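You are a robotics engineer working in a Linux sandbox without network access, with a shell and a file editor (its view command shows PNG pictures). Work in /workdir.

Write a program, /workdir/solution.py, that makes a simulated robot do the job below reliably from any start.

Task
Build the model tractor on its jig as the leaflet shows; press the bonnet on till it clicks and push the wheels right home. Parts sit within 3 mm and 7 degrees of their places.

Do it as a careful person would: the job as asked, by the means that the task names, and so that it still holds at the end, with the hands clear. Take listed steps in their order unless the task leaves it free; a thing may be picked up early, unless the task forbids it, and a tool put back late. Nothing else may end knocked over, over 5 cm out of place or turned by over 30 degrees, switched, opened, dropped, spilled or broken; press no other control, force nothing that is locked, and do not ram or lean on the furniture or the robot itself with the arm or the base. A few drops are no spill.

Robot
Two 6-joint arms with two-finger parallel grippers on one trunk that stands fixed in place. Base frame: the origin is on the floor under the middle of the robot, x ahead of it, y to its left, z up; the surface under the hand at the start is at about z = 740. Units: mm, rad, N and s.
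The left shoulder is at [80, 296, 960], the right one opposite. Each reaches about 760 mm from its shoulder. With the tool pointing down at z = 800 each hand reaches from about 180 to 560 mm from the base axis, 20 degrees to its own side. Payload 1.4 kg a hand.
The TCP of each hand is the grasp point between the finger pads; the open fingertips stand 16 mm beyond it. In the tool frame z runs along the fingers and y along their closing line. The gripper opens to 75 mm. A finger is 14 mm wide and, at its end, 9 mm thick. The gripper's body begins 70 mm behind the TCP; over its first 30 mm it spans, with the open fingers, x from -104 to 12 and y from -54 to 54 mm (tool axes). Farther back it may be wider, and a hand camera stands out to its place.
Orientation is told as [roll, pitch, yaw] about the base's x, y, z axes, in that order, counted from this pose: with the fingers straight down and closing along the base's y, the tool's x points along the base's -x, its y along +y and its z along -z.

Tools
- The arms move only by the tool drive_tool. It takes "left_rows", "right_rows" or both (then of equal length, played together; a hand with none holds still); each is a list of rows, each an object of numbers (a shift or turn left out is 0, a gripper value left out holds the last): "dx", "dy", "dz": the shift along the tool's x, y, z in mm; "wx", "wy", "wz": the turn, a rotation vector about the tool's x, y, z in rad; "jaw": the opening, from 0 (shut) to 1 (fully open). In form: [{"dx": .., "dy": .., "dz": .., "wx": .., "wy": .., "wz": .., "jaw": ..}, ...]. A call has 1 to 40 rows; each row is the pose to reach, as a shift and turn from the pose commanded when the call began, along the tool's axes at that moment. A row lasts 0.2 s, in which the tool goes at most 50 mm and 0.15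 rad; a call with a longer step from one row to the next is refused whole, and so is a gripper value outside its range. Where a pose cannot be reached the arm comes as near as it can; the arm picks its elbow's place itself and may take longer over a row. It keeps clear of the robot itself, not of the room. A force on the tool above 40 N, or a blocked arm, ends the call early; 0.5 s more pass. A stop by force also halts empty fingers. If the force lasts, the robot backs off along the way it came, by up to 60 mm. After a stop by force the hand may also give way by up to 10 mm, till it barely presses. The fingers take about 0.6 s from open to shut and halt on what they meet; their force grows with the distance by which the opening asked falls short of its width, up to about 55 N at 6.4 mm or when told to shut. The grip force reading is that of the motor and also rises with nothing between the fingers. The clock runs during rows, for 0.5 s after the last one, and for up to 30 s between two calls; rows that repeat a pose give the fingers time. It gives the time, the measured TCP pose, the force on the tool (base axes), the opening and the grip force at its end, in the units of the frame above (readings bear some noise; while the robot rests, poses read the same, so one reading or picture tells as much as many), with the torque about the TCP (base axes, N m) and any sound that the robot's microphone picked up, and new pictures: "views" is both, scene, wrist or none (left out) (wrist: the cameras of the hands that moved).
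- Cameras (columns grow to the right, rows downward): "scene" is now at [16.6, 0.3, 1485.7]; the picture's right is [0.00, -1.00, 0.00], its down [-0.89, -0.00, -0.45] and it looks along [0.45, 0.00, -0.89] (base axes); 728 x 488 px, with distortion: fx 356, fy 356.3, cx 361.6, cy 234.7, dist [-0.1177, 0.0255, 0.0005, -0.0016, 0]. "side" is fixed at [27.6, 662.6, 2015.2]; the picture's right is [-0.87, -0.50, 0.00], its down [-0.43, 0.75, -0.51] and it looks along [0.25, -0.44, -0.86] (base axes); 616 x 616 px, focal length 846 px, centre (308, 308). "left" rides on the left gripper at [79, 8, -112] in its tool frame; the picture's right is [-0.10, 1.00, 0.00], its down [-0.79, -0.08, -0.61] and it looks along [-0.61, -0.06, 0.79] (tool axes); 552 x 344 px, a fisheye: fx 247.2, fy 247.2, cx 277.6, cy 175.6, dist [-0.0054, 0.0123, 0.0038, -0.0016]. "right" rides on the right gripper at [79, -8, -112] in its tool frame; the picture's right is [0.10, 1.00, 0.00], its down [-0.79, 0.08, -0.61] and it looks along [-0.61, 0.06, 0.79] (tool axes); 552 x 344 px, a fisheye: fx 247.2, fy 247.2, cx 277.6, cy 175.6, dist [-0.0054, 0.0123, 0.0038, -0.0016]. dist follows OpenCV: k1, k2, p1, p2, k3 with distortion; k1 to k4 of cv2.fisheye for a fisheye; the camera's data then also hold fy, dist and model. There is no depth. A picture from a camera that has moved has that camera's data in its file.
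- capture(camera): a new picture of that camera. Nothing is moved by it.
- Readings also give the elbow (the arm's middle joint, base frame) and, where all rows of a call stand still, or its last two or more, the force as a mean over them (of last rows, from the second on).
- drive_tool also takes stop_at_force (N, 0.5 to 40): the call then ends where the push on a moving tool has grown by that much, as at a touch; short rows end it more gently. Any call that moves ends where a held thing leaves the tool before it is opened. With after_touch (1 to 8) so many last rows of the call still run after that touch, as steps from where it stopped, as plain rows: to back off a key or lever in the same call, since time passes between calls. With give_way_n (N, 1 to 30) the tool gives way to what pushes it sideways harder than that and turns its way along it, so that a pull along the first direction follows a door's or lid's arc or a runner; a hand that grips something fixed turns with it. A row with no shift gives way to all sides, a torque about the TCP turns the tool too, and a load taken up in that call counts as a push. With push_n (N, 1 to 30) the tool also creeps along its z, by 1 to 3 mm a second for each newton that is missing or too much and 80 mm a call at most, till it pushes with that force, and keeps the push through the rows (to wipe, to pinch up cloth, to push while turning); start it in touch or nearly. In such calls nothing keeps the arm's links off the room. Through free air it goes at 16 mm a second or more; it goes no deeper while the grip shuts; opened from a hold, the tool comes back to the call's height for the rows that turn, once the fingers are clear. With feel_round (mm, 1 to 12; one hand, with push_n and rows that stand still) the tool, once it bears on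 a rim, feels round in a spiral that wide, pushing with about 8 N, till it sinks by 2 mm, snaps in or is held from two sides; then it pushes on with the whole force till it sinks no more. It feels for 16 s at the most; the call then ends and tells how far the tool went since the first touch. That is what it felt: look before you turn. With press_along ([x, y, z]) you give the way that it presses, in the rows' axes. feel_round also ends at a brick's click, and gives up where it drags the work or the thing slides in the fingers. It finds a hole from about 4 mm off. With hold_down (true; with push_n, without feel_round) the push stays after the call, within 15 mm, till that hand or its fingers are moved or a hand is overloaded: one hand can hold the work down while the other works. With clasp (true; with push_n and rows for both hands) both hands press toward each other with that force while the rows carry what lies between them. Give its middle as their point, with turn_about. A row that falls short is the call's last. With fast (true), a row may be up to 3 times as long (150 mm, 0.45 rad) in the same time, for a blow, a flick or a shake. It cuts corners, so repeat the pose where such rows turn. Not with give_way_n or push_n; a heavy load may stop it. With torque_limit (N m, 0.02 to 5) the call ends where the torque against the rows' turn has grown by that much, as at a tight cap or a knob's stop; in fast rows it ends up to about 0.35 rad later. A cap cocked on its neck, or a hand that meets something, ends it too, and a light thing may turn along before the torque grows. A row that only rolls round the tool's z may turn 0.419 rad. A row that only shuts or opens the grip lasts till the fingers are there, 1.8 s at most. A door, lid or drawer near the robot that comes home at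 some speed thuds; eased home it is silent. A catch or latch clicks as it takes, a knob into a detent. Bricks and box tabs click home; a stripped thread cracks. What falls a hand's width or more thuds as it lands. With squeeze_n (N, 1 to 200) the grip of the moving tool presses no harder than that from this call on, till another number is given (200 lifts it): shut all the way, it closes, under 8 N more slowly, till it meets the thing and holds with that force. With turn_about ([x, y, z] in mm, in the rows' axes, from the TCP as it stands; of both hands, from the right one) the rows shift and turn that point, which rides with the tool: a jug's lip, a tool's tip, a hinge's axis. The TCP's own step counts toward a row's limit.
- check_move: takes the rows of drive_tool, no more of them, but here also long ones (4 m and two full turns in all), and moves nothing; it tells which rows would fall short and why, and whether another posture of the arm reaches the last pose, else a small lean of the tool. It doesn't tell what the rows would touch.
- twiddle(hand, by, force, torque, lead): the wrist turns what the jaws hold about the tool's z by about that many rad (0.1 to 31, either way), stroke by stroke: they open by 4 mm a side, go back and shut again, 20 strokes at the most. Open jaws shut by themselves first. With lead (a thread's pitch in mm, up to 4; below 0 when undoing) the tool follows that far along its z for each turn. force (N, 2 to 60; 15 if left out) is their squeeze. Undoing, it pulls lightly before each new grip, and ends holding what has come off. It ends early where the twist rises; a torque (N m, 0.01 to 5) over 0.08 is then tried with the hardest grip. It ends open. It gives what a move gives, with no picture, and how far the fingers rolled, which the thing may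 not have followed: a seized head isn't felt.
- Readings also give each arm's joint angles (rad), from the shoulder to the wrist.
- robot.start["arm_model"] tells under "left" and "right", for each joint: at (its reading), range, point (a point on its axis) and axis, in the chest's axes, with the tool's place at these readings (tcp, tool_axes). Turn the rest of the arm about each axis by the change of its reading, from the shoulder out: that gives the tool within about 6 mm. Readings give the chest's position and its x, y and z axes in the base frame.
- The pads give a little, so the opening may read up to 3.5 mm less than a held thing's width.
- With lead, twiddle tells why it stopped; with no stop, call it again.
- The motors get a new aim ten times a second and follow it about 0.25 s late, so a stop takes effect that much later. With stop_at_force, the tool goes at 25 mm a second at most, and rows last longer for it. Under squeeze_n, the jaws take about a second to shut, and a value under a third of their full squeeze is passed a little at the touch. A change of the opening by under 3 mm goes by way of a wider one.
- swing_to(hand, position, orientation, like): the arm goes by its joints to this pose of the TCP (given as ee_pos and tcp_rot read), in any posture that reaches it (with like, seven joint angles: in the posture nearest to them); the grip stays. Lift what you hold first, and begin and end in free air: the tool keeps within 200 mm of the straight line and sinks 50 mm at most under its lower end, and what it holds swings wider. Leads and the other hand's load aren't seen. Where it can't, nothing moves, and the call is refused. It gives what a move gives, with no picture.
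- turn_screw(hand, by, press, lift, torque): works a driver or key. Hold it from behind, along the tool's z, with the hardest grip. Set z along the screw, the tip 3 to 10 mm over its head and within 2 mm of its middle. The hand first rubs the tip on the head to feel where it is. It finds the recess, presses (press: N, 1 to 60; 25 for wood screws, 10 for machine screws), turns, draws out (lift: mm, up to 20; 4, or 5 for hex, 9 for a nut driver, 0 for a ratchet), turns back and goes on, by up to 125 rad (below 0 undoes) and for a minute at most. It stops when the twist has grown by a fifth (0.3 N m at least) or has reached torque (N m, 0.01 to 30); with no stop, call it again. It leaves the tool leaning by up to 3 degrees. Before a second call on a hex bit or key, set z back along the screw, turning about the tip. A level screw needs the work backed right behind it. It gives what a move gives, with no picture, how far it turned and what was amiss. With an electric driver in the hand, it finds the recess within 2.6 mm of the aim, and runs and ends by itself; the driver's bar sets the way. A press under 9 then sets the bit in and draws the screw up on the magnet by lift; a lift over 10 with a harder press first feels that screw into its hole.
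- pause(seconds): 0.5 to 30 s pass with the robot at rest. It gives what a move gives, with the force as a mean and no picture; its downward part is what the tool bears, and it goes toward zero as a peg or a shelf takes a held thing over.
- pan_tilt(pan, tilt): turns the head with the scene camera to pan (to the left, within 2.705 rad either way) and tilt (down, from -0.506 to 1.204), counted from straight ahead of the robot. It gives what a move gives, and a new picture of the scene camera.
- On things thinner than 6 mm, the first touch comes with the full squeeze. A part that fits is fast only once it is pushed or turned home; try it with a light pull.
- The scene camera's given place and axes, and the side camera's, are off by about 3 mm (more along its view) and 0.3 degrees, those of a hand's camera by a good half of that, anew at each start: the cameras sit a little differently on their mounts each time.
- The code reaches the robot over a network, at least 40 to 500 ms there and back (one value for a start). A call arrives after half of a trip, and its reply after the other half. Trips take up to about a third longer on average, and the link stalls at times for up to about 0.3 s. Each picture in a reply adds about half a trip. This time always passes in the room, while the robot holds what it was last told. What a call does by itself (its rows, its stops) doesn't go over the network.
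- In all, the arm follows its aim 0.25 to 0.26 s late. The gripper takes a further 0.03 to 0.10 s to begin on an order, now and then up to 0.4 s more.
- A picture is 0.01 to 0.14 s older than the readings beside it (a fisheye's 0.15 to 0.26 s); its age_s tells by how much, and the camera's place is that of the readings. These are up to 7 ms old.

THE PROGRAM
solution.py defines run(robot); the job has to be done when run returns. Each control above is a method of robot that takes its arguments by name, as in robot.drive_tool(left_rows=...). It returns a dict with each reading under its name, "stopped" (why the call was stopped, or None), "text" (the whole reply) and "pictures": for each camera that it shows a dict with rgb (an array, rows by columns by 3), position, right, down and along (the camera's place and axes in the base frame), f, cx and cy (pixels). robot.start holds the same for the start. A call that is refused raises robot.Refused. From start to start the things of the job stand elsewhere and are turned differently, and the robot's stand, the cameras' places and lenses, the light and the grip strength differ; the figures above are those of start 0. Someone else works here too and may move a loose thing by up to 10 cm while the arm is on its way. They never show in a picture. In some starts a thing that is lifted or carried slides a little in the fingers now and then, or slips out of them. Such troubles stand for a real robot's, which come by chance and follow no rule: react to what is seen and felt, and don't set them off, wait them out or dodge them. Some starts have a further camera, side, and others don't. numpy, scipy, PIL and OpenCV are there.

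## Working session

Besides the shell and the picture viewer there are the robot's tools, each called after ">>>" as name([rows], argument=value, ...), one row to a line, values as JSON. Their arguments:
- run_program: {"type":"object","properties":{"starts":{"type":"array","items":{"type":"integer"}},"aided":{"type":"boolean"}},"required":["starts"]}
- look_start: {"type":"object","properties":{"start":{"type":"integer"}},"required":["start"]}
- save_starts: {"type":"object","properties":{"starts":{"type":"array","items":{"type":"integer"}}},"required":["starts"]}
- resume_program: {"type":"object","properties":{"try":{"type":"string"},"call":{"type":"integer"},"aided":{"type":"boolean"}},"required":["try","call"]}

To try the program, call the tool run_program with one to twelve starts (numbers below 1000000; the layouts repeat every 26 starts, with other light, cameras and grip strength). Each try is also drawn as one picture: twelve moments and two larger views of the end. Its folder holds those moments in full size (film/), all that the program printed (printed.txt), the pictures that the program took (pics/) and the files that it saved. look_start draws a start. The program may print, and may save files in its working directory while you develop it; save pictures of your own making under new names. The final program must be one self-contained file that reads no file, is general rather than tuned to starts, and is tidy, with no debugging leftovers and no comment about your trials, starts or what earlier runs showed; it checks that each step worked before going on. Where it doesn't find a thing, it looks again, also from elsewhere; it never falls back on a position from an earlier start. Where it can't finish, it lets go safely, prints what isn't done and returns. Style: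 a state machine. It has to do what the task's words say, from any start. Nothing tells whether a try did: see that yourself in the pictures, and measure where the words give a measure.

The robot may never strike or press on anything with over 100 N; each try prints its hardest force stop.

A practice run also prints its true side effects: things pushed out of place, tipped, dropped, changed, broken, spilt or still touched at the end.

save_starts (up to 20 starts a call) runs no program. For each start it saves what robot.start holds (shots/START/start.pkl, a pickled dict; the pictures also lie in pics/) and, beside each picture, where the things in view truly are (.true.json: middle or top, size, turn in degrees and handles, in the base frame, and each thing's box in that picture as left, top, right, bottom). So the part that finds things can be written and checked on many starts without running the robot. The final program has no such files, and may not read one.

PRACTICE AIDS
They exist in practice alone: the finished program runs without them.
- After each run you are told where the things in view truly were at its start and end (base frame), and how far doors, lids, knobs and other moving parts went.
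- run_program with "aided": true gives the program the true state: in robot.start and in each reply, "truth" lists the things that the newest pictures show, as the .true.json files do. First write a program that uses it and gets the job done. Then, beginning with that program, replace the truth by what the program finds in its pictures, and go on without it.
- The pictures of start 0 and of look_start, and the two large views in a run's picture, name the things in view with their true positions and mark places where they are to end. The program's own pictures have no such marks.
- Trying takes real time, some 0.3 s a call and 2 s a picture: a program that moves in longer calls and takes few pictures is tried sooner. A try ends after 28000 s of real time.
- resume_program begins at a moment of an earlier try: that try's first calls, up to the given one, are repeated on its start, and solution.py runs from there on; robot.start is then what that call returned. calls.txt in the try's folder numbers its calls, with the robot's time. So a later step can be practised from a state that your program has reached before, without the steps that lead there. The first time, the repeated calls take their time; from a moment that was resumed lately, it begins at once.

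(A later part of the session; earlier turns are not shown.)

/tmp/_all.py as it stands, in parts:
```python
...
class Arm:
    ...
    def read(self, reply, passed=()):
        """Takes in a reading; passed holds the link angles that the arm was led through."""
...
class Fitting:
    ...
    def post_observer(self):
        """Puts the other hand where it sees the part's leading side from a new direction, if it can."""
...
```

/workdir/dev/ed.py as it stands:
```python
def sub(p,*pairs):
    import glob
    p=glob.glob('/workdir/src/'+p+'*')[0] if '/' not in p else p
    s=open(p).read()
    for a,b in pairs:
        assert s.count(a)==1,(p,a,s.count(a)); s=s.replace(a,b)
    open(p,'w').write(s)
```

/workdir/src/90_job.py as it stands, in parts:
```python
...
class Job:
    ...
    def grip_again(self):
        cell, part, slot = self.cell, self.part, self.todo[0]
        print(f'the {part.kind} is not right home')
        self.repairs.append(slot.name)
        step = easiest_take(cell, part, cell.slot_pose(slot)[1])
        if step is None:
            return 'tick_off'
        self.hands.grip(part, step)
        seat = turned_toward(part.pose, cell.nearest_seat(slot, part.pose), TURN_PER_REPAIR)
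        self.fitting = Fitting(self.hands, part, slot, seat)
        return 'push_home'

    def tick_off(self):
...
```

```bash
cd /workdir; cat src/85_fitting.py
```

```text
# ----------------------------------------------------------------------------------------------
# Fitting a held part into its slot: short strokes, each aimed by what both hands' cameras show
# ----------------------------------------------------------------------------------------------
class Search:
    """Odds for where a hole truly lies, across the way in, from where the pictures put it."""

    STEP = 0.15

    def __init__(self, way_out, middle):
        first = unit(np.cross(way_out, EY))
        a, b = np.mgrid[-22:23, -22:23] * self.STEP
        self.way_out = way_out
        self.places = middle + a[..., None] * first + b[..., None] * np.cross(way_out, first)
        self.odds = (1 + (a * a + b * b) / 0.6) ** -2.2

    def missed_at(self, place):
        distance = size(np.cross(self.places - place, self.way_out))
        self.odds *= 0.15 + 0.85 / (1 + np.exp((0.7 - distance) / 0.12))

    @property
    def best(self):
        chances = ndimage.gaussian_filter(self.odds, 0.65 / self.STEP, mode='constant')
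        return self.places.reshape(-1, 3)[chances.argmax()]


class Fitting:
    def __init__(self, hands, thing, slot, seat):
        self.hands, self.cell, self.thing, self.slot = hands, hands.cell, thing, slot
        self.arm, self.eyes, self.planned_grip = thing.hand, [thing.hand], thing.first_grip
        self.share = self.base_share = 1.0
        self.turn, self.goal = inv(self.cell.slot_pose(slot)[0]) @ seat, seat
        reachable = [hover for hover in HOVERS if self.arm.links_for(self.tool_at(slot.depth + hover))[1] > 0.06]
        self.hover = max(reachable, default=min(HOVERS))

    @property
    def way_out(self):
        return self.cell.slot_pose(self.slot)[1]

    @property
    def seat(self):
        """The chosen one of the poses, all alike, in which the part sits in its slot."""
        return self.cell.slot_pose(self.slot)[0] @ self.turn

    def nose(self, T):
        return apply(T, -self.slot.nose * self.way_out @ self.seat[:3, :3])

    def offset(self):
        """How far the part's nose is from home: along the way out, and across it."""
        off = self.nose(self.thing.pose) - self.nose(self.seat)
        return off @ self.way_out, off - self.way_out * (off @ self.way_out)

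    def entered(self):
        height, aside = self.offset()
        return height < self.slot.depth - 2.2 and size(aside) < (3 if height > self.slot.depth - 6 else 4.5)

    def tool_at(self, height, aside=0.0):
        return shifted(self.goal, self.way_out * height + aside) @ inv(self.thing.grip)

    @property
    def given_way(self):
        """Whether the chassis leans under the push; it will right itself, so the goal stays."""
        return apart(self.seat, self.goal)[1] > 2.5

    def look(self):
        """New views from the hands, and from them the pose of what the part goes onto."""
        views = [self.cell.look(arm) for arm in self.eyes]
        self.base_share = self.cell.follow_base(self.cell.thing(self.slot.on), views)
        return views

    def watch(self, arriving=False):
        views = self.look()
        if self.base_share < FAIR_SHARE - 0.07:
            raise Setback(f'the {self.slot.on} is not where it was')
        if arriving or not self.given_way:
            self.goal = self.seat
        share = self.hands.measure_grip(self.thing, views, arriving)
        if share < max(FAIR_SHARE, self.share - 0.14) and not arriving:
            share = self.hands.measure_grip(self.thing, views, True)
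        self.share = share
        if share < FAIR_SHARE:
            raise Setback(f'the {self.thing.kind} is not in the hand as it should be')
        note_shares(share, self.base_share)

    def post_observer(self):
        """Puts the other hand where it sees the part's leading side from a new direction, if it can."""
        cell, arm, thing, way_out, tool = self.cell, self.arm, self.thing, self.way_out, self.tool_at(0)
        skin = apply(shifted(self.seat, way_out * (self.slot.depth + 3)), thing.shape.skin)
        leading = skin[np.argsort(skin @ way_out)[:len(skin) // 2]]
        own = unit(leading.mean(0) - apply(arm.tool, arm.mount[:3, 3]))
        swept = [body for T in (tool, backed(tool)) for body in arm.bodies(arm.links_for(T)[0])]
        with suppress(Setback):
            self.eyes = [arm, cell.go_to_see([cell.other(arm)], leading[::len(leading) // 25], cell.bodies(thing),
                                             lambda d: 2 * np.abs(d @ own) + 1.5 * (d @ way_out) ** 2, 150, 330, swept)]

    def approach(self):
        cell, arm = self.cell, self.arm
        cell.park(cell.other(arm))
        arm.aim = self.tool_at(0)
        cell.travel(arm, arm.links_for(self.tool_at(self.slot.depth + self.hover))[0])
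        self.post_observer()
        self.watch(arriving=True)

    def strike(self, stroke, aim):
        if self.thing.first_grip is not self.planned_grip:
            raise Setback(f'the {self.thing.kind} has turned in the hand')
        self.cell.strike(stroke, aim)
        self.watch()

    def enter(self):
        """Brings the part's nose into the mouth of its slot."""
        cell, arm, depth, way_out = self.cell, self.arm, self.slot.depth, self.way_out
        arm.retreat = SimpleNamespace(tool=arm.tool, opening=open_for(self.thing.width))
        stroke = cell.stroke(arm, self.tool_at(depth + 5), way_out, self.hover - 5, 8.5)
        search = Search(way_out, self.slot.safe_side)
        self.strike(stroke, stroke.goal)
        arm.learn_lags(stroke.ways)
        bias, leaned = gap(stroke.goal, arm.tool), 0
        note('  hover', off(self.thing.pose, self.seat), SHARES, 'bias', bias[:3], np.degrees(bias[3:]), show(cell.chassis.pose), len(self.eyes))
        for strokes in range(2, 12):
            aim = nudged(self.tool_at(depth - 3.5, search.best), -bias)
            self.strike(stroke, aim)
            height, aside = self.offset()
            note('  peck', search.best, '%.1f' % (height - depth), aside, off(self.thing.pose, self.seat), SHARES, cell.robot.file)
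            if size(aside) > 9 or height > depth + 12:
                break
            if self.entered():
                return
            miss = gap(aim, arm.tool)[:3] - bias[:3]
            bias[:3] += (miss - way_out * (miss @ way_out)) / min(strokes, 3)
            toward = search.best - aside
            steady = not self.given_way and toward @ self.slot.safe_side < 0.5
            if size(toward) < 1.7 and steady and self.wiggles_in(toward / 2):
                return
            # a part that tips the chassis has caught it on the side that goes down
            search.missed_at(search.best - 0.3 * unit([*cell.lean, 0]) if self.given_way else aside)
            leaned += size(cell.lean) * self.given_way
            if leaned > 16:
                raise Setback(f'the chassis gives way to the {self.thing.kind}')
        raise Setback(f'the {self.thing.kind} does not go in')

    def wiggles_in(self, toward):
        """Wiggles the part on the mouth of its slot, for as long as it sinks."""
        for _ in range(3):
            height = self.offset()[0]
            self.cell.wiggle(self.arm, shifted(self.arm.tool, toward - 5.5 * self.way_out), self.way_out)
            self.watch()
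            note('  wiggle %.1f' % (self.offset()[0] - self.slot.depth), self.offset()[1], SHARES, show(self.cell.chassis.pose))
            if self.entered() or self.given_way or self.offset()[0] > height - 0.8 or size(self.offset()[1]) > 3:
                break
            toward = 0
        return self.entered()

    def push_home(self):
        cell, slot, correction = self.cell, self.slot, np.zeros(3)
        for force in slot.forces:
            cell.press(self.arm, self.tool_at(0, correction), self.nose(self.thing.pose), -self.way_out * force)
            self.watch()
            note('  pressed %.0f' % force, off(self.thing.pose, self.seat), SHARES, cell.robot.force[self.arm.side], 'base', show(cell.chassis.pose), cell.robot.file)
            height, aside = self.offset()
            if size(aside) > 5:
                raise Setback(f'the {self.thing.kind} has missed its slot')
            if height < 0.8 and (cell.latched or not slot.clicks):
                return
            correction -= 0.8 * aside
```

```bash
cd /workdir; cat src/80_hands.py; cat src/65_cell.py
```

```text
# ----------------------------------------------------------------------------------------------
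# What the hands do with a part
# ----------------------------------------------------------------------------------------------
def held_leeway(arm, shift):
    """A held part can only slide and turn between the pads."""
    R = np.kron(np.eye(2), arm.tool[:3, :3])
    return R @ leeway((shift, 0.5, shift), (0.4, 1.5 * shift, 0.4)) @ R.T


def holds(arm, width):
    """Whether the shut fingers' opening suits a part's width; the pads give a little."""
    return max(width - 4.5, 0.75) < arm.opening < width + 2


class Hands:
    def __init__(self, cell):
        self.cell = cell

    def reach(self, arm, tool, way_out, length, within=2.0):
        """Brings the tool to a pose in free air; it does not push on where something holds it up."""
        stroke, aim, miss = self.cell.stroke(arm, tool, way_out, length), tool, np.zeros(6)
        for attempt in range(3):
            self.cell.strike(stroke, aim)
            before, miss = miss, gap(arm.tool, tool)
            note('  reach', miss[:3], np.degrees(miss[3:]))
            if attempt == 0 and size(miss[:3]) < 3 * within:
                arm.learn_lags(stroke.ways)
            if size(miss[:3]) < within:
                return
            if max(miss[2], before[2]) < -within:
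                break
            aim = nudged(aim, miss * min(0.6 if attempt else 1, 3 * within / size(miss[:3])))
        self.cell.ease(arm)
        if size(miss[:3]) > 2 * within:
            raise Setback(f'the {arm.side} hand does not get to its place')

    def grasp(self, arm, thing, step, doubt):
        """Closes a hand on a part, after a last look at it; gives the part's pose in the tool's frame."""
        cell, grasp, width = self.cell, step.grasp, step.width
        arm.aim = thing.pose @ grasp @ step.lean
        cell.travel(arm, arm.links_for(backed(arm.aim))[0], step.opening)
        fit = fit_edges(thing.shape, thing.pose, [cell.look(arm)], cell.bodies(thing), doubt)
        note('  refit', show(fit.pose, thing.pose), '%.2f %.0f' % (fit.share, fit.length), cell.robot.file)
        if fit.share < FAIR_SHARE and fit.length > 12:
            thing.examined = False
            raise Setback(f'the {thing.kind} is not where it was')
        tool = fit.pose @ grasp @ step.lean
        thing.place, thing.examined = fit.pose, False
        arm.retreat = SimpleNamespace(tool=backed(tool), opening=step.opening)
        self.reach(arm, tool, -tool[:3, 2], BACK_OFF)
        cell.set_jaws(arm, 0, 20 if (thing.kind, width) in EDGE_PINCHES else 200)
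        note('  width %.1f of %.1f' % (arm.opening, width), show(arm.tool, tool))
        if not holds(arm, width):
            raise Setback(f'the {arm.side} hand has not got the {thing.kind} as meant')
        meant = inv(arm.tool) @ tool
        return nudged(meant, np.r_[0, -meant[1, 3], 0, np.cross(meant[:3, 1], EY)]) @ inv(grasp)

    def grip(self, thing, step):
        self.cell.park(self.cell.other(step.arm))
        thing.place = step.place
        thing.hold(step.arm, self.grasp(step.arm, thing, step, leeway(0.7, 1)), step.width)

    def take(self, thing, step):
        cell, arm = self.cell, step.arm
        self.grip(thing, step)
        low, grip = arm.tool, thing.grip
        arm.retreat.tool = shifted(low, EZ * LIFT)
        cell.slide(arm, arm.retreat.tool)
        self.check_grip(thing)
        if (thing.kind, thing.width) in EDGE_PINCHES and size(gap(grip, thing.grip)[[3, 5]]) > deg(6):
            cell.slide(arm, shifted(low, 3 * EZ))
            self.let_go(thing)
            raise Setback(f'the {thing.kind} has rolled between the fingers')

    def hand_over(self, thing, step):
        cell, giver, taker = self.cell, step.arm, self.cell.other(step.arm)
        cell.park(taker)
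        giver.aim = step.tool
        cell.travel(giver, giver.links_for(step.tool)[0])
        self.check_grip(thing)
        grip = self.grasp(taker, thing, step, leeway(2.5, 1))
        opening = open_for(thing.width)
        thing.hold(taker, grip, step.width)
        taker.retreat = None
        cell.set_jaws(giver, opening)
        cell.slide(giver, backed(giver.tool, 45))
        self.check_grip(thing)

    def put_down(self, thing, place):
        cell, arm = self.cell, thing.hand
        cell.park(cell.other(arm))
        arm.aim = place @ inv(thing.grip)
        cell.travel(arm, arm.links_for(shifted(arm.aim, EZ * LIFT))[0])
        self.measure_grip(thing, [cell.look(arm)], True)
        tool = place @ inv(thing.grip)
        cell.press(arm, tool, thing.middle, -1.0 * EZ)
        note('  down', show(arm.tool, tool))
        self.let_go(thing)

    def nudge(self, thing, step):
        cell, arm = self.cell, step.arm
        cell.park(cell.other(arm))
        arm.aim = step.tool
        cell.travel(arm, arm.links_for(shifted(step.tool, DESCENT * EZ))[0], 0)
        cell.look(arm)
        arm.retreat = SimpleNamespace(tool=arm.tool, opening=0)
        self.reach(arm, step.tool, EZ, DESCENT, 3.0)
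        thing.place, thing.examined, thing.overview = step.place, False, None
        cell.slide(arm, shifted(step.tool, step.shift), 4)
        cell.slide(arm, shifted(step.tool, step.shift - 10 * unit(step.shift) + DESCENT * EZ))

    def level(self, bonnet, step):
        """Takes the tractor by its bonnet, and sets it down on its jig. One that has left the jig is lifted back;
        one that only leans is drawn against the low side."""
        cell, arm = self.cell, step.arm
        cell.park(cell.other(arm))
        low_side, cheek, off_jig = unit([*cell.lean, 0]), np.array([0, 30, 43.0]), cell.off_jig
        tool = bonnet.slot.place @ inv(self.grasp(arm, bonnet, step, leeway(0.7, 1)))
        cell.place_base(cell.chassis, pose())
        if off_jig:
            cell.slide(arm, shifted(arm.tool, 14 * EZ), 4)
            cell.slide(arm, shifted(tool, 24 * EZ), 4)
            arm.retreat.tool = backed(tool)
            self.reach(arm, shifted(tool, 9 * EZ), EZ, 15, 1.0)
            cell.press(arm, shifted(arm.tool, -9 * EZ), cheek, -2 * EZ)
        else:
            cell.press(arm, shifted(arm.tool, 3 * low_side), cheek, 1.5 * low_side)
            cell.press(arm, shifted(tool, 2.5 * low_side), cheek, -4 * EZ)
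        note('  levelled', off(arm.tool, tool))
        cell.ease(arm)
        arm.retreat.tool = backed(arm.tool)
        self.draw_back(arm)

    def let_go(self, thing):
        """Opens the fingers and draws them back, so wide and along such a line as leaves them the most room."""
        cell, arm = self.cell, thing.hand
        cell.ease(arm)
        thing.place, thing.hand = thing.pose, None
        spares, slants = np.array(list(product((3.5, SPARE_TO_LEAVE, 13, 19, 26), (0, -0.35, 0.35, -0.8, 0.8)))).T
        openings, steps = open_for(thing.width, spares), np.linspace(0, BACK_OFF, 8)
        tools = arm.tool @ pose(unit(np.outer(slants, EX) - EZ)[:, None] * steps[:, None])
        links = arm.links_along(tools)
        distance, angle = apart(arm.tool_at(links[:, -1]), tools[:, -1])
        room = cell.clearance(arm, links.reshape(-1, 6), cell.obstacles(arm), False, np.repeat(openings, len(steps)))
        trunk_room = arm.trunk_room(links[:, -1], openings)[:, None] + 3 + BACK_OFF - steps
        room = np.minimum(room.reshape(len(tools), -1), trunk_room)
        best = np.argmin(np.exp(-room / 3).sum(1) + 0.1 * np.abs(slants) + distance + angle / 4)
        note('  leaves', spares[best], slants[best], room[best])
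        arm.retreat = SimpleNamespace(tool=tools[best, -1], opening=openings[best])
        self.draw_back(arm)

    def draw_back(self, arm):
        cell, retreat, arm.retreat = self.cell, arm.retreat, None
        if not cell.held_by(arm):
            cell.set_jaws(arm, retreat.opening)
        cell.slide(arm, retreat.tool)
        if cell.clearance(arm, arm.links[None], cell.obstacles(arm)) < 6:
            note('  tight')
            cell.back_away(arm)

    def withdraw(self, arm):
        """After a setback: takes a hand back into free air, and notes the pose that let it down.
        A bonnet that has clicked is let go, or it would lift the tractor."""
        held = self.cell.held_by(arm)
        if held and arm.opening < max(held.width - 6, 0.75):
            held.drop()
        elif held and held.kind == 'bonnet' and self.cell.latched:
            self.let_go(held)
        if arm.aim is not None:
            arm.letdowns.append(arm.aim)
            arm.aim = None
        if arm.retreat:
            self.draw_back(arm)

    def measure_grip(self, thing, views, wide):
        """Finds how a held part lies between the fingers; gives the share of its edges that were found."""
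        arm, others = thing.hand, self.cell.bodies(thing)
        prior = held_leeway(arm, 0.5 if not wide else 1.3 if len(views) == 1 else 2.0)
        last = arm.tool @ nudged(thing.first_grip, gap(thing.first_grip, thing.grip) * (1, 0.6, 1, 0.6, 1, 0.6))
        down = unit(np.cross(arm.tool[:3, 1], np.cross(-EZ + 0.05 * arm.tool[:3, 2], arm.tool[:3, 1])))
        guesses = [last]
        if wide:
            guesses += [*shifted(last, np.outer((3.5, 7), down)), arm.tool @ thing.first_grip]
        fits = [fit_edges(thing.shape, guess, views, others, prior) for guess in guesses]
        fit = max(fits, key=lambda fit: fit.share - size(gap(thing.pose, fit.pose)[:3]) / 150)
        note('  grip', show(fit.pose, thing.pose), np.array([f.share for f in fits]) * 100, '%.0f' % fit.length, self.cell.robot.file) if wide else 0
        if wide and fit.share < 0.55 and fit.length > 12:
            twisted = self.twisted_fit(thing, views)
            note('  finds', show(twisted.pose, thing.pose), '%.2f > %.2f %.0f %d' % (fit.share, twisted.share, twisted.length, len(views)))
            if twisted.share > max(fit.share + 0.12, FAIR_SHARE + 0.08) and twisted.length > 25:
                fit, thing.first_grip = twisted, inv(arm.tool) @ twisted.pose
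        if fit.share >= FAIR_SHARE:
            thing.grip = inv(arm.tool) @ fit.pose
        return fit.share if fit.length > 12 else FAIR_SHARE

    def twisted_fit(self, thing, views):
        """The best fit of a held part if it has slid or turned far between the pads, or rolled on its edges."""
        pads, others = thing.hand.tool @ pose(9 * EZ), self.cell.bodies(thing)

        def best(changes, prior):
            guesses = pads @ np.array(changes) @ inv(pads) @ thing.pose
            return max((fit_edges(thing.shape, T, views, others, prior) for T in guesses), key=lambda fit: fit.share)

        slid = best([*spin(EY, np.arange(-30, 31, 10)), *pose(6 * np.array([EX, -EX, EZ, -EZ]))],
                    held_leeway(thing.hand, 2.5))
        rolled_over = best([spin(EY, turn) @ spin(axis, roll)
                            for turn, axis, roll in product((-10, 0, 10), (EX, EZ), (-10, 10))], leeway(3, 4))
        rolled_over.share -= 0.07  # it is the less likely
        return max(slid, rolled_over, key=lambda fit: fit.share)

    def finds_grip(self, thing):
        """Looks with both hands for a held part, and tells whether it is known again how that lies."""
        cell, arm = self.cell, thing.hand
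        views, pts = [cell.look(arm)], apply(thing.pose, thing.shape.few_points)
        own = unit(thing.middle - views[0].eye)
        with suppress(Setback):
            views.append(cell.look(cell.go_to_see([cell.other(arm)], pts, cell.bodies(thing),
                                                  lambda d: 2 * np.abs(d @ own), 150, 330)))
        return self.measure_grip(thing, views, True) > FAIR_SHARE

    def check_grip(self, thing):
        if self.measure_grip(thing, [self.cell.look(thing.hand)], True) < FAIR_SHARE:
            raise Setback(f'the {thing.kind} is not in the hand as it should be')
# ----------------------------------------------------------------------------------------------
# The robot among the things: moves that keep clear of them, and looks at them
# ----------------------------------------------------------------------------------------------
LEVEL = np.array([4.0, 1.5])  # degrees by which the chassis may lean sideways and lengthways
KEEL = np.array([(0, -76, 38.0), (0, 94, 38.0)])


def rolled(degrees):
    """The chassis as it leans over an edge of its jig; the farther it leans, the more it has slid off that edge."""
    edge = pose((14 * np.sign(degrees), 0, 38))
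    return shifted(edge @ spin(EY, degrees) @ inv(edge), -EX * degrees * abs(degrees) / 95)


def pitched(degrees):
    """The chassis as it rests with one end on top of the posts that should stand beyond it."""
    edge = pose((0, 58 if degrees < 0 else -70, 38))
    return shifted(edge @ spin(EX, degrees) @ inv(edge), EY * 2.5 * np.sign(degrees))


CHASSIS_LEEWAY = leeway((0.7, 0.7, 0.2), (0.15, 0.2, 0.4))
MISHAPS = ([(rolled(degrees), leeway((1.5, 0.7, 0.6), (0.3, 1.8, 0.5))) for degrees in range(-20, 21, 4) if degrees]
           + [(pitched(degrees), leeway((0.7, 1.5, 0.3), (0.3, 0.4, 0.4))) for degrees in (-4.0, 1.9)])


def between(A, B, step):
    """Poses on the straight way from A (left out) to B."""
    distance, angle = apart(A, B)
    count = int(max(distance, 3 * angle) / step) + 1
    return nudged(A, np.outer(np.arange(1, count + 1) / count, gap(A, B)))


class Cell:
    def __init__(self, robot):
        self.robot, self.random = robot, np.random.default_rng(1)
        self.arms = [Arm(robot.start, side) for side in ('left', 'right')]
        self.balances = {camera: np.ones(3) for camera in ('left', 'right', 'scene')}
        self.chassis = Thing('chassis', pose())
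        self.things = [self.chassis] + [Thing(kind) for kind in MAIN_PAINTS for slot in SLOTS if slot.kind == kind]
        self.views, self.head, self.sound_samples = [], None, []
        self.latched = self.askew = False
        self.set_board(pose((420, 0, 750)))

    def ask(self, control, **arguments):
        """Calls one of the robot's controls, and listens for the bonnet's catch."""
        reply = getattr(self.robot, control)(**arguments)
        for sound in re.findall(r'\b(?:snap|click|pop)', reply['text'].partition('heard')[2]):
            self.latched = sound != 'pop'
        return reply

    def set_board(self, board):
        self.board, self.deck = board, (DECK, inv(board))
        for arm in self.arms:
            arm.calibration.from_base = inv(board)

    def other(self, arm):
        return self.arms[arm is self.arms[0]]

    def thing(self, kind):
        return next(thing for thing in self.things if thing.kind == kind)

    def loose(self):
        return [thing for thing in self.things[1:] if not thing.slot and not thing.hand]

    def missing(self):
        return [thing for thing in self.loose() if thing.place is None]

    def held_by(self, arm):
        return next((thing for thing in self.things if thing.hand is arm), None)

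    def free_arms(self):
        return [arm for arm in self.arms if not self.held_by(arm)]
< truncated lines 295-345 >
...])
        drawn += self.random.random((30, 1)) * (arm.home - drawn) + self.random.normal(0, 0.2, (30, 6))
        return np.clip(np.vstack([near[margin > -0.15], *folded, arm.home, *arm.trail, drawn]),
                       arm.chain.lo + 0.04, arm.chain.hi - 0.04)

    def route(self, arm, goal, opening=None, caution=1.0):
        """Link angles to pass on a clear way to the goal, or None. Away from its ends the way needs more room."""
        ends, obstacles = np.array([arm.links, goal]), self.obstacles(arm)
        room = self.clearance(arm, ends, obstacles, False, opening) * 0.8 - 1.5
        trunk_room = arm.trunk_room(ends, opening) - 1

        def clear(links, rough):
            gone, ample = caution * effort(links[:, None] - ends), (FIELD_RANGE - 2) * caution ** 0.5
            good = self.clearance(arm, links, obstacles, rough, opening) >= np.minimum((room + gone / 6).min(1), ample)
            return good & (arm.trunk_room(links, opening) >= np.minimum((trunk_room + gone / 25).min(1), 14))

        @lru_cache(None)
        def passable(a, b):
            links = np.linspace(nodes[a], nodes[b], 2 + int(lengths[a, b] / 14))
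            return clear(links[1::2], True).all() and clear(links, False).all()

        vias = self.vias(arm, ends)
        nodes = np.vstack([ends, vias[clear(vias, True)]])
        lengths = effort(nodes[:, None] - nodes) + 20
        for _ in range(300):
            onward, path = shortest_path(lengths, indices=1, return_predecessors=True)[1], [0]
            if onward[0] < 0:
                break
            while path[-1] != 1:
                path.append(onward[path[-1]])
            blocked = next((edge for edge in zip(path, path[1:]) if not passable(*sorted(edge))), None)
            if blocked is None:
                return list(nodes[path[1:]])
            lengths[blocked] = lengths[blocked[::-1]] = np.inf
        return None

    # -- moves ----------------------------------------------------------------------------------
    def regain(self, arm):
        """A stop leaves the commanded pose unknown; a swing to where the hand is makes it known again."""
        with suppress(self.robot.Refused):
            if arm.stopped_at:
                place, turn, joints = (list(arm.stopped_at[arm.side + key])
                                       for key in ('_ee_pos', '_tcp_rot', '_joint angles'))
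                arm.read(self.ask('swing_to', hand=arm.side, position=place, orientation=turn, like=joints))
                arm.command, arm.stopped_at = read_pose(arm.stopped_at, arm.side), None

    def drive(self, arm, commands, passed=(), opening=None, **limits):
        """Plays commanded poses; passed holds the link angles that they are to bring about."""
        self.regain(arm)
        commands = within_row_limits(arm.command, commands)
        while commands:
            now, commands = commands[:40], commands[40:]
            rows = as_rows(arm.command, now)
            if opening is not None:
                rows[0]['jaw'] = float(np.clip(opening / FULL_OPENING, 0, 1))
            order = {arm.side + '_rows': rows}
            if len(rows) > 2 and 'fall short' in self.ask('check_move', **order)['text']:
                note('  SHORT', self.robot.last['text'].split('(', 1)[1][:110])
                raise NoWay(f'the {arm.side} arm cannot go that way')
            reply = self.ask('drive_tool', **order, **limits)
            arm.command = now[-1]
            for each in self.arms:
                each.read(reply, passed if each is arm and not commands and not reply['stopped'] else ())
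            distance, angle = apart(arm.command, read_pose(reply, arm.side))
            if reply['stopped'] or 'out of reach' in reply['text'] or (not commands and (distance > 45 or angle > 9)):
                for each in self.arms:
                    each.command, each.stopped_at = read_pose(reply, each.side), reply
                    if self.held_by(each) and re.search(f'{each.side} hand.*left the tool', reply['stopped'] or ''):
                        self.held_by(each).drop()
                raise Setback(f"the {arm.side} hand was {reply['stopped'] or 'short of its aim'}")

    def follow(self, arm, path, step, opening=None, room=None):
        path = paced(arm, path, step, room)
        commands = arm.chain.fk(arm.led(path))
        self.drive(arm, [*commands] + [commands[-1]] * 2, path, opening)

    def travel(self, arm, goal, opening=None, way=None):
        for caution in (1, 1, 0.5, 0.25):
            way = way or self.route(arm, goal, opening, caution)
        if way is None:
            raise Setback(f'the {arm.side} hand has no clear way')
        arm.trail, arm.retreat = arm.trail[-10:] + [arm.links, *way[:-1]], None
        room = partial(self.clearance, arm, obstacles=self.obstacles(arm), opening=opening)
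        self.follow(arm, way, 32, opening, room)

    def slide(self, arm, tool, step=7):
        """A straight move of the tool."""
        links = arm.links_along(between(arm.tool, tool, 6))
        distance, angle = apart(arm.tool_at(links[-1]), tool)
        if distance > 4 or angle > 8:
            raise Setback(f'the {arm.side} hand is at the end of its reach')
        self.follow(arm, links, step)

    def stroke(self, arm, goal, way_out, length, deeper=0.0):
        """A stroke whose run-up has room, also when it is aimed deeper than the goal."""
        obstacles = self.obstacles(arm)
        onward = np.diff(arm.links_for(shifted(goal, np.outer((0, -deeper), way_out)))[0], axis=0)

        def room(links, commands):
            return np.minimum.reduce([self.clearance(arm, links, obstacles), arm.trunk_room(commands) + 8,
                                      self.clearance(arm, links + onward, obstacles)])

        return Stroke(arm, goal, way_out, length, room)

    def strike(self, stroke, aim):
        path, commands = stroke.rows(aim)
        self.drive(stroke.arm, stroke.arm.chain.fk(commands), path)

    def press(self, arm, tool, point, force):
        """A straight move of the tool, at whose end it presses with a force for a moment."""
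        path = paced(arm, arm.links_for(between(arm.tool, tool, 6))[0], 5)
        path = np.vstack([path, [path[-1]] * 13])
        share = np.interp(np.arange(-len(path), 0), (-15, -11, -6, -1), (0, 1, 1, 0))
        self.drive(arm, arm.chain.fk(arm.led(path) + np.outer(share, arm.bearing(point, force))), path)

    def wiggle(self, arm, tool, way_out):
        """Leans toward poses round one that lies beyond what the tool touches, so that a lead-in can draw a part in."""
        ways = swung(way_out, np.arange(12) * np.pi / 3, unit(np.cross(way_out, EY)))
        links = arm.links_for(shifted(tool, np.vstack([ways * np.linspace(1.0, 2.2, 12)[:, None], (0, 0, 0)])))[0]
        commands = links + arm.lead(np.where(links > arm.links, 1, -1))
        self.drive(arm, arm.chain.fk(np.repeat(commands, 2, 0)))

    def ease(self, arm):
        """Takes the load off the joints."""
        now, slack = arm.chain.ik(arm.command)[0], arm.links + arm.SAG
        self.drive(arm, arm.chain.fk(np.linspace(now, slack, 3)[1:]))

    def set_jaws(self, arm, opening, squeeze=200):
        self.drive(arm, [arm.command], opening=opening, squeeze_n=squeeze)

    def back_away(self, arm):
        """A short straight move, mostly up and back, along the way that leaves the most room."""
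        ways = unit(EZ - arm.tool[:3, 2] + self.random.normal(0, 0.8, (60, 3)))
        paths = arm.links_along(shifted(arm.tool, ways[:, None] * np.linspace(5, 40, 8)[:, None]))
        links = paths.reshape(-1, 6)
        room = np.minimum(self.clearance(arm, links, self.obstacles(arm)), arm.trunk_room(links) + 5)
        self.follow(arm, paths[np.exp(-room / 4).reshape(len(ways), -1).sum(1).argmin()], 7)

    def park(self, *arms):
        """Takes arms home, in an order that leaves each a way."""
        arms = [arm for arm in arms if effort(arm.links - arm.home) > 30]
        while arms:
            arm, way = next(((arm, way) for arm in arms for way in [self.route(arm, arm.home)] if way), (arms[0], None))
            if way is None:
                self.back_away(arm)
            self.travel(arm, arm.home, way=way)
            arms.remove(arm)

    # -- looks ----------------------------------------------------------------------------------
    def look(self, arm):
        picture = self.ask('capture', camera=arm.side)['pictures'][arm.side]
        calibration = arm.calibration
        arm.q = arm.chain.ik(camera_pose(picture) @ inv(arm.read_mount))[0]
        guess, spread = calibration.camera(arm.q, arm.slack)[0], calibration.spread(arm.q, arm.slack)
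        located = locate_camera(picture['rgb'], Lens(picture), guess, spread)
        if located:
            calibration.learn(arm.q, arm.slack, *located)
        view = self.view(arm.side, picture, calibration.camera(arm.q, arm.slack)[0], 1.0 if located else 0.3)
        self.views = self.views[-39:] + [view]
        return view

    def view(self, camera, picture, cam, trust):
        self.balances[camera] = white_balance(picture['rgb'], self.balances[camera])
        robot = self.robot_bodies(*self.arms) + [self.deck] * (camera != 'scene')
        return View(picture, cam, robot, self.balances[camera], trust)

    def follow_base(self, base, views):
        """Measures the chassis, or a part that carries another; what is fitted goes along with the chassis."""
        guess, prior = (pose(), CHASSIS_LEEWAY) if base is self.chassis else (base.place, leeway(0.5, 0.4))
        fit = self.fit_base(base, guess, views, prior)
        if base is self.chassis and fit.share < 0.52 and fit.length > 12:
            leaning = max((self.fit_base(base, T, views, prior) for T, prior in MISHAPS), key=lambda fit: fit.share)
            note('  leaning %.2f %.2f' % (fit.share, leaning.share), show(leaning.pose))
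            fit = leaning if leaning.share > max(fit.share + 0.12, FAIR_SHARE) else fit
        self.place_base(base, fit.pose)
        share = fit.share if fit.length > 12 else FAIR_SHARE
        self.askew = share < FAIR_SHARE or self.leans
        return share

    def fit_base(self, base, guess, views, prior):
        self.place_base(base, guess)
        return fit_edges(base.shape, guess, views, self.bodies(base), prior)

    def place_base(self, base, place):
        change = place @ inv(base.place)
        for thing in self.things:
            if thing is base or (thing.slot and base is self.chassis):
                thing.place = rigid(change @ thing.place)

    def tool_turns(self, arm, target, count):
        """Turns of the tool, at random, such as the arm may take near a point."""
        draw, toward = self.random.uniform, apply(self.board, target) - arm.chain.points[0]
        R = (spin(EZ, np.degrees(np.arctan2(toward[1], toward[0])) + draw(-20, 20, count))
             @ spin(EY, draw(-65, 10, count)) @ spin(EX, draw(-50, 50, count)) @ spin(EZ, draw(-115, 115, count)))
        return pose(R=(inv(self.board) @ R)[:, :3, :3] @ TOOL_DOWN)

    def viewpoints(self, arm, target, near, far, count=2500):
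        """Link angles and camera poses, at random, that show a point above the fingers."""
        draw, cams = self.random.uniform, self.tool_turns(arm, target, count) @ arm.mount
        rays = arm.lens.rays(np.stack([draw(100, 455, count), draw(50, 120, count)], 1))
        cams[:, :3, 3] = target - (cams[:, :3, :3] @ rays[..., None])[..., 0] * draw(near, far, (count, 1))
        tools = cams @ inv(arm.mount)
        lowest = 35 if len(arm.calibration.samples) > 1 else 140
        good = (arm.chain.ik(self.board @ tools)[1] > 0.15) & (tools[:, 2, 3] > lowest) & (cams[:, 2, 3] > 70)
        if not good.any():
            return np.zeros((0, 6)), cams[good]
        links, margin = arm.links_for(tools[good], 1)
        return links[margin > 0.1], cams[good][margin > 0.1]

    def go_to_see(self, arms, pts, hidden_by, price, near=150, far=270, keep_off=()):
        """Takes one of the arms to where some points show best; price rates the directions of view."""
        target, choices = pts.mean(0), []
        for arm in arms:
            links, cams = self.viewpoints(arm, target, near, far)
            sight = target - cams[:, :3, 3]
            marks = in_frame(arm.lens, apply(inv(cams), MAT_MARKS), 10)
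            mat = (marks[1] & (marks[0][..., 1] < 170) & (size(MAT_MARKS - cams[:, None, :3, 3]) < 380)).sum(1)
            costs = (price(unit(sight)) + size(sight) / 100 + effort(links - arm.links) / 1200
                     + np.maximum(12 - mat, 0) / 4)
            best, obstacles = np.argsort(costs), self.obstacles(arm, keep_off)
            best = best[arm.trunk_room(links[best]) > 15] if len(best) else best
            for rough, kept in ((True, 40), (False, 25)):
                best = best[self.clearance(arm, links[best], obstacles, rough) > 20][:kept] if len(best) else best
            bodies = [*hidden_by, self.deck, *self.robot_bodies(self.other(arm))]
            for i in best:
                d = pts - cams[i, :3, 3]
                own = hand_bodies(cams[i] @ inv(arm.mount), arm.opening, FINGER, PALM)
                shown = in_frame(arm.lens, apply(inv(cams[i]), pts), 12)[1]
                shown &= reach_along(bodies + own, cams[i, :3, 3], unit(d)) > size(d) - 1
                choices.append((costs[i] + 4 * (1 - shown.mean()), arm, links[i]))
        for _, arm, links in sorted(choices, key=lambda choice: choice[0])[:8]:
            way = self.route(arm, links)
            if way:
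                with suppress(NoWay):
                    self.travel(arm, links, way=way)
                    return arm
        raise Setback('no hand can look there')

    def look_from_head(self):
        picture = self.ask('capture', camera='scene')['pictures']['scene']
        board = find_board(picture, self.board[2, 3])
        guess = inv(self.board if board is None else board) @ camera_pose(picture)
        located = locate_head(picture, guess)
        if located is not None:
            self.follow_board(located)
        return self.view('scene', picture, guess if located is None else located, 0.3)

    def follow_board(self, head):
        """Notices from the head's pose in the board frame whether the board has slid, and allows for it."""
        if self.head is None:
            self.head = head
        slide = gap(pose(), head @ inv(self.head)) * (1, 1, 0, 0, 0, 1)
        note('  board', slide[:2], '%.2f' % np.degrees(slide[5]))
        if size(slide[:2]) + 150 * abs(slide[5]) > 1.5:
            self.head, slide = head, nudged(pose(), slide)
            self.set_board(self.board @ inv(slide))
            for arm, samples in zip(self.arms, self.sound_samples):
                if samples:
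                    arm.calibration.refit([(q, slack, slide @ cam, weight) for q, slack, cam, weight in samples])
        self.sound_samples = [arm.calibration.samples for arm in self.arms]
```

```bash
cd /workdir; cat src/68_survey.py; cat dev/x_spin.py; cat dev/mk.py
```

```text
# ----------------------------------------------------------------------------------------------
# Finding the board and the parts
# ----------------------------------------------------------------------------------------------
MAT_HEIGHT = 750.0
HEAD_AIMS = [(0, 1.05), (0, 0.9), (0.3, 1.0), (-0.3, 1.0), (0, 1.2), (0.6, 0.9), (-0.6, 0.9)]
SEARCH_SPOTS = [(60, -60), (60, 60), (120, -230), (-20, -250), (-100, 0), (100, 260), (-60, 280), (0, 420), (0, -420)]


def cube(middle, half):
    return np.asarray(middle) + box(pm(half), pm(half), (0, half), '')[0][0]


def slanted(d):
    """A price for directions of view: least for one that is steep, but clear of the glare from above."""
    return 6 * (d[:, 2] + 0.83) ** 2 + 8 * np.maximum(-d[:, 2] - 0.9, 0)


def has_moved(thing, view):
    """Whether the colours at a thing's place have changed since the head last saw it."""
    pts = apply(thing.place, thing.shape.skin)
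    colours = [each.colours(each.pixels(pts)[0][None])[0] for each in (thing.overview, view)]
    return (size(colours[0] - colours[1]) > 45).mean() > 0.15


class Survey:
    def __init__(self, cell):
        self.cell, self.mistakes = cell, []

    def find_board(self):
        for pan, tilt in HEAD_AIMS:
            board = find_board(self.cell.ask('pan_tilt', pan=pan, tilt=tilt)['pictures']['scene'], MAT_HEIGHT)
            if board is not None:
                return self.cell.set_board(board)
        raise Setback('the board is not to be seen')

    def calibrate(self, arm):
        """Looks at the mat's corners and at the chassis, to learn where the camera and the fingers truly are."""
        cell = self.cell
        targets = [(-60, 230 * arm.sign, 0), (100, 230 * arm.sign, 0), (0, 70, 50), (0, -55, 60)]
        for attempt in range(9):
            if len(arm.calibration.samples) < len(targets):
                cell.go_to_see([arm], cube(targets[len(arm.calibration.samples)], 20), [],
                               lambda d: 2 * (d[:, 2] + 1) + cell.random.random(len(d)), 200, 300)
                view = cell.look(arm)
                if attempt == 0:
                    self.find_fingers(arm, view)
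        cell.park(arm)
        if len(arm.calibration.samples) < len(targets):
            raise Setback(f"the {arm.side} camera does not find the mat's grid")

    @staticmethod
    def find_fingers(arm, view):
        fingers = Shape(both_sides(moved(FINGER.solids, pose(EY * arm.opening / 2)), 1), 2)
        view = copy(view)
        view.cam, view.eye, view.robot, view.trust = arm.read_mount, arm.read_mount[:3, 3], [(PALM, pose())], 1.0
        fit = fit_edges(fingers, pose(), [view], [], leeway(1.7, 0.2))
        arm.mount = inv(fit.pose) @ arm.read_mount
        note('mount', show(fit.pose), '%.2f' % fit.share)

    def find_chassis(self):
        if self.cell.follow_base(self.cell.chassis, self.cell.views) < FAIR_SHARE:
            raise Setback('the chassis is not on its jig')

    def take_stock(self):
        """From the head: notices which loose parts have moved, and finds those whose places are not known."""
        cell = self.cell
        cell.park(*cell.arms)
        view = cell.look_from_head()
        for thing in cell.loose():
            if thing.overview and thing.place is not None and has_moved(thing, view):
                note('changed', thing.kind)
                thing.forget()
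            thing.overview = view
        self.find_in_holders(view)
        self.find_in(view)

    def mistaken(self, kind, spot):
        """Whether a close look has shown that no such part lies there."""
        return any(sought == kind and size((at - spot)[:2]) < 20 for sought, at in self.mistakes)

    def find_in_holders(self, view):
        cell = self.cell
        for thing in cell.missing():
            for place in HOLDERS.get(thing.kind, []):
                taken = any(size(T[:3, 3] - place) < 15 for shape, T in cell.bodies() if shape is thing.shape)
                if not taken and not self.mistaken(thing.kind, place):
                    patch = Patch(view, place + thing.shape.middle, 80, 1.5, cell.bodies())
                    found = match(thing.shape, pose(place), [patch], 3)
                    note('holder', thing.kind, '%.2f' % found.quality)
                    if found.quality > -0.22:
                        thing.place = pose(place)
                        break

    def find_in(self, view):
        cell = self.cell
        if not cell.missing():
            return
        patch = Patch(view, np.array([60, 0, 8.0]), (280, 560), 2.0, cell.bodies())
        for thing in cell.missing():
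            spots = [spot for spot in patch.spots(thing.kind) if not self.mistaken(thing.kind, spot)]
            rivals = sum(MAIN_PAINTS[other.kind] == MAIN_PAINTS[thing.kind] for other in cell.missing())
            found = max((recognise(thing.kind, spot, [view], cell.bodies(), 4 + 0.5 * thing.shape.radius)
                         for spot in spots[:rivals + 1]), key=lambda found: found.worth, default=None)
            if found and found.quality > 0.15:
                thing.place = found.pose
                patch.allow_for(*thing.body)

    def search(self, thing):
        """Looks round with the hands for a part that the head does not see."""
        cell = self.cell
        for x, y in SEARCH_SPOTS:
            with suppress(Setback):
                pts = cube((x, y, 0), 45)
                arm = cell.go_to_see(cell.arms, pts, cell.bodies(), lambda d: d[:, 0] + d[:, 2], 230, 330)
                self.find_in(cell.look(arm))
                cell.park(arm)
            if thing.place is not None:
                return
        self.mistakes = []
        raise Setback(f'the {thing.kind} is not to be seen')

    def examine(self, thing):
        """Finds how a part lies, from two sides or more; and its neighbours too, where they show."""
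        cell, views = self.cell, []
        spot, pts = thing.middle, apply(thing.place, thing.shape.few_points)
        for _ in range(4):
            seen = np.array([unit(spot - view.eye) for view in views] + [EZ])
            arm = cell.go_to_see(cell.arms, pts, cell.bodies(thing),
                                 lambda d: slanted(d) + 12 * np.maximum(d @ seen.T - 0.75, 0).sum(1), 160, 260)
            views.append(cell.look(arm))
            if len(views) > 1 and self.identify(thing, views):
                break
        else:
            self.mistakes.append((thing.kind, spot))
            thing.forget()
        if not thing.examined:
            raise Setback(f'the {thing.kind} is not where it seemed to be')
        for other in cell.loose():
            if other.place is not None and not other.examined and size(other.middle - spot) < 130:
                pts = apply(other.place, other.shape.skin)
                if all(view.sees(pts, cell.bodies(other)).mean() > 0.7 for view in views):
                    self.identify(other, views)

    def look_over(self, pts, directions):
        """Views of some points on the tractor, from near each of the directions."""
        cell, views = self.cell, []
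        for direction in unit(directions):
            with suppress(Setback):
                arm = cell.go_to_see(cell.free_arms(), pts, [], lambda d: 6 * (1 - d @ direction), 170, 290)
                views.append(cell.look(arm))
        if not views:
            raise Setback('no hand can look at the tractor')
        cell.follow_base(cell.chassis, views)
        return views

    def find_tractor(self):
        """Measures a tractor that has been disturbed. If it has left its jig, its bonnet gives it away."""
        cell, bonnet = self.cell, self.cell.thing('bonnet')
        views = self.look_over(cube((0, 0, 30), 70), ((0.4, -0.6, -0.7), (0.4, 0.6, -0.7)))
        others = FIXTURES + [thing.body for thing in cell.loose() if thing.place is not None]
        raised = shifted(bonnet.slot.place, 6 * EZ)
        patches = [Patch(view, apply(raised, bonnet.shape.middle), 140, 2.0, others) for view in views]
        found = sorted((match(bonnet.shape, raised @ spin(EZ, yaw) @ spin(EY, roll), patches, 60)
                        for yaw, roll in product(range(-30, 31, 6), (-16, 0, 16))), key=lambda found: -found.area)
        guesses = [fit_edges(bonnet.shape, each.pose, views, others, leeway(3, (3, 7, 3))).pose @ inv(bonnet.slot.place)
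                   for each in found[:5]]
        fits = [cell.fit_base(cell.chassis, T, views, leeway(1.5, 1.5)) for T in (cell.chassis.pose, *guesses)]
        fit = max(fits, key=lambda fit: fit.share)
        note('  tractor', np.array([fit.share for fit in fits]) * 100, show(fit.pose))
        cell.place_base(cell.chassis, fit.pose if fit.share >= FAIR_SHARE else pose())

    def seating(self, thing, slot, views):
        """Measures a part at its slot, and tells whether it is 'home', 'near' to that or 'away'."""
        cell = self.cell
        seat, way_out = cell.nearest_seat(slot, thing.place), cell.slot_pose(slot)[1]
        guesses = [seat, shifted(seat, way_out * 4), shifted(seat, way_out * slot.depth * 0.7)]
        guesses += [thing.place] * bool(apart(thing.place, seat)[0] < slot.depth + 8)
        fit = max((fit_edges(thing.shape, guess, views, cell.bodies(thing), leeway(1.2, 2.5)) for guess in guesses),
                  key=lambda fit: fit.share - apart(fit.pose, seat)[0] / 100)
        if thing.kind == 'steering wheel':
            fit.pose = by_its_spokes(fit.pose, views, cell.bodies(thing))
        distance, angle = apart(fit.pose, cell.nearest_seat(slot, fit.pose))
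        note('  seating', slot.name, off(fit.pose, cell.nearest_seat(slot, fit.pose)), '%.2f %.0f' % (fit.share, fit.length), cell.robot.file)
        if fit.length < 12:
            return 'home'
        if fit.share < FAIR_SHARE:
            return 'away'
        thing.place = fit.pose
        proud = gap(seat, fit.pose)[:3] @ way_out
        return 'home' if distance < 2.2 and angle < slot.play and proud < 1.6 else 'near'

    def identify(self, thing, views):
        """Sets the pose of the part that the views show at a thing's place: itself, or one of its paint and size."""
        cell = self.cell
        rivals = {other.kind: other for other in cell.loose() if not other.examined and other.kind not in HOLDERS
                  and MAIN_PAINTS[other.kind] == MAIN_PAINTS[thing.kind]}
        doubt = 4 + 0.4 * thing.shape.radius
        found, which = max(((recognise(kind, thing.middle, views, cell.bodies(thing), doubt), other)
                            for kind, other in {**rivals, thing.kind: thing}.items()), key=lambda pair: pair[0].worth)
        note('  identify', thing.kind, which.kind, 'q%.2f e%.2f' % (found.quality, found.share), show(found.pose))
        if found.share < 0.42 or found.quality < (0.3 if found.share < 0.58 else 0.12):
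            return False
        thing.forget()
        which.place, which.examined = found.pose, True
        return True
def run(robot):
    spy=Spy(robot); job=Job(spy); sl=slots_named('steering wheel')[0]; place=sl.place
    sl.place=place@spin(EZ,(-45,-20,-12,9,18,35)[start_number()%6])
    inspect=Job.inspect
    def straight(self): sl.place=place; return inspect(self)
    Job.inspect=straight
    drive_job(job,'set_up',spy)
"""usage: mk.py [exp.py]  -> writes solution.py from src/*.py (+ the experiment, which overrides run); without: strips the notes"""
import glob,sys,re
src='\n\n'.join(open(f).read().rstrip('\n')+'\n' for f in sorted(glob.glob('/workdir/src/*.py')))
if not sys.argv[1:]: src=re.sub(r'(?m)^ *note(_\w+)?\(.*\n','',src)
for f in sys.argv[1:]: src+='\n\n'+open(f).read()
compile(src,'solution.py','exec')
open('/workdir/solution.py','w').write(src); print(len(src.splitlines()),'lines')
```

```bash
cd /workdir; python3 - <<'E'
exec(open('/workdir/dev/ed.py').read())
sub('90_',("""        self.fitting = Fitting(self.hands, part, slot, seat)
        return 'push_home'""","""        self.fitting = Fitting(self.hands, part, slot, seat)
        self.fitting.post_observer()
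        return 'push_home'"""))
E
python3 dev/mk.py dev/hooks.py dev/x_spin.py
```

```text
3187 lines
```

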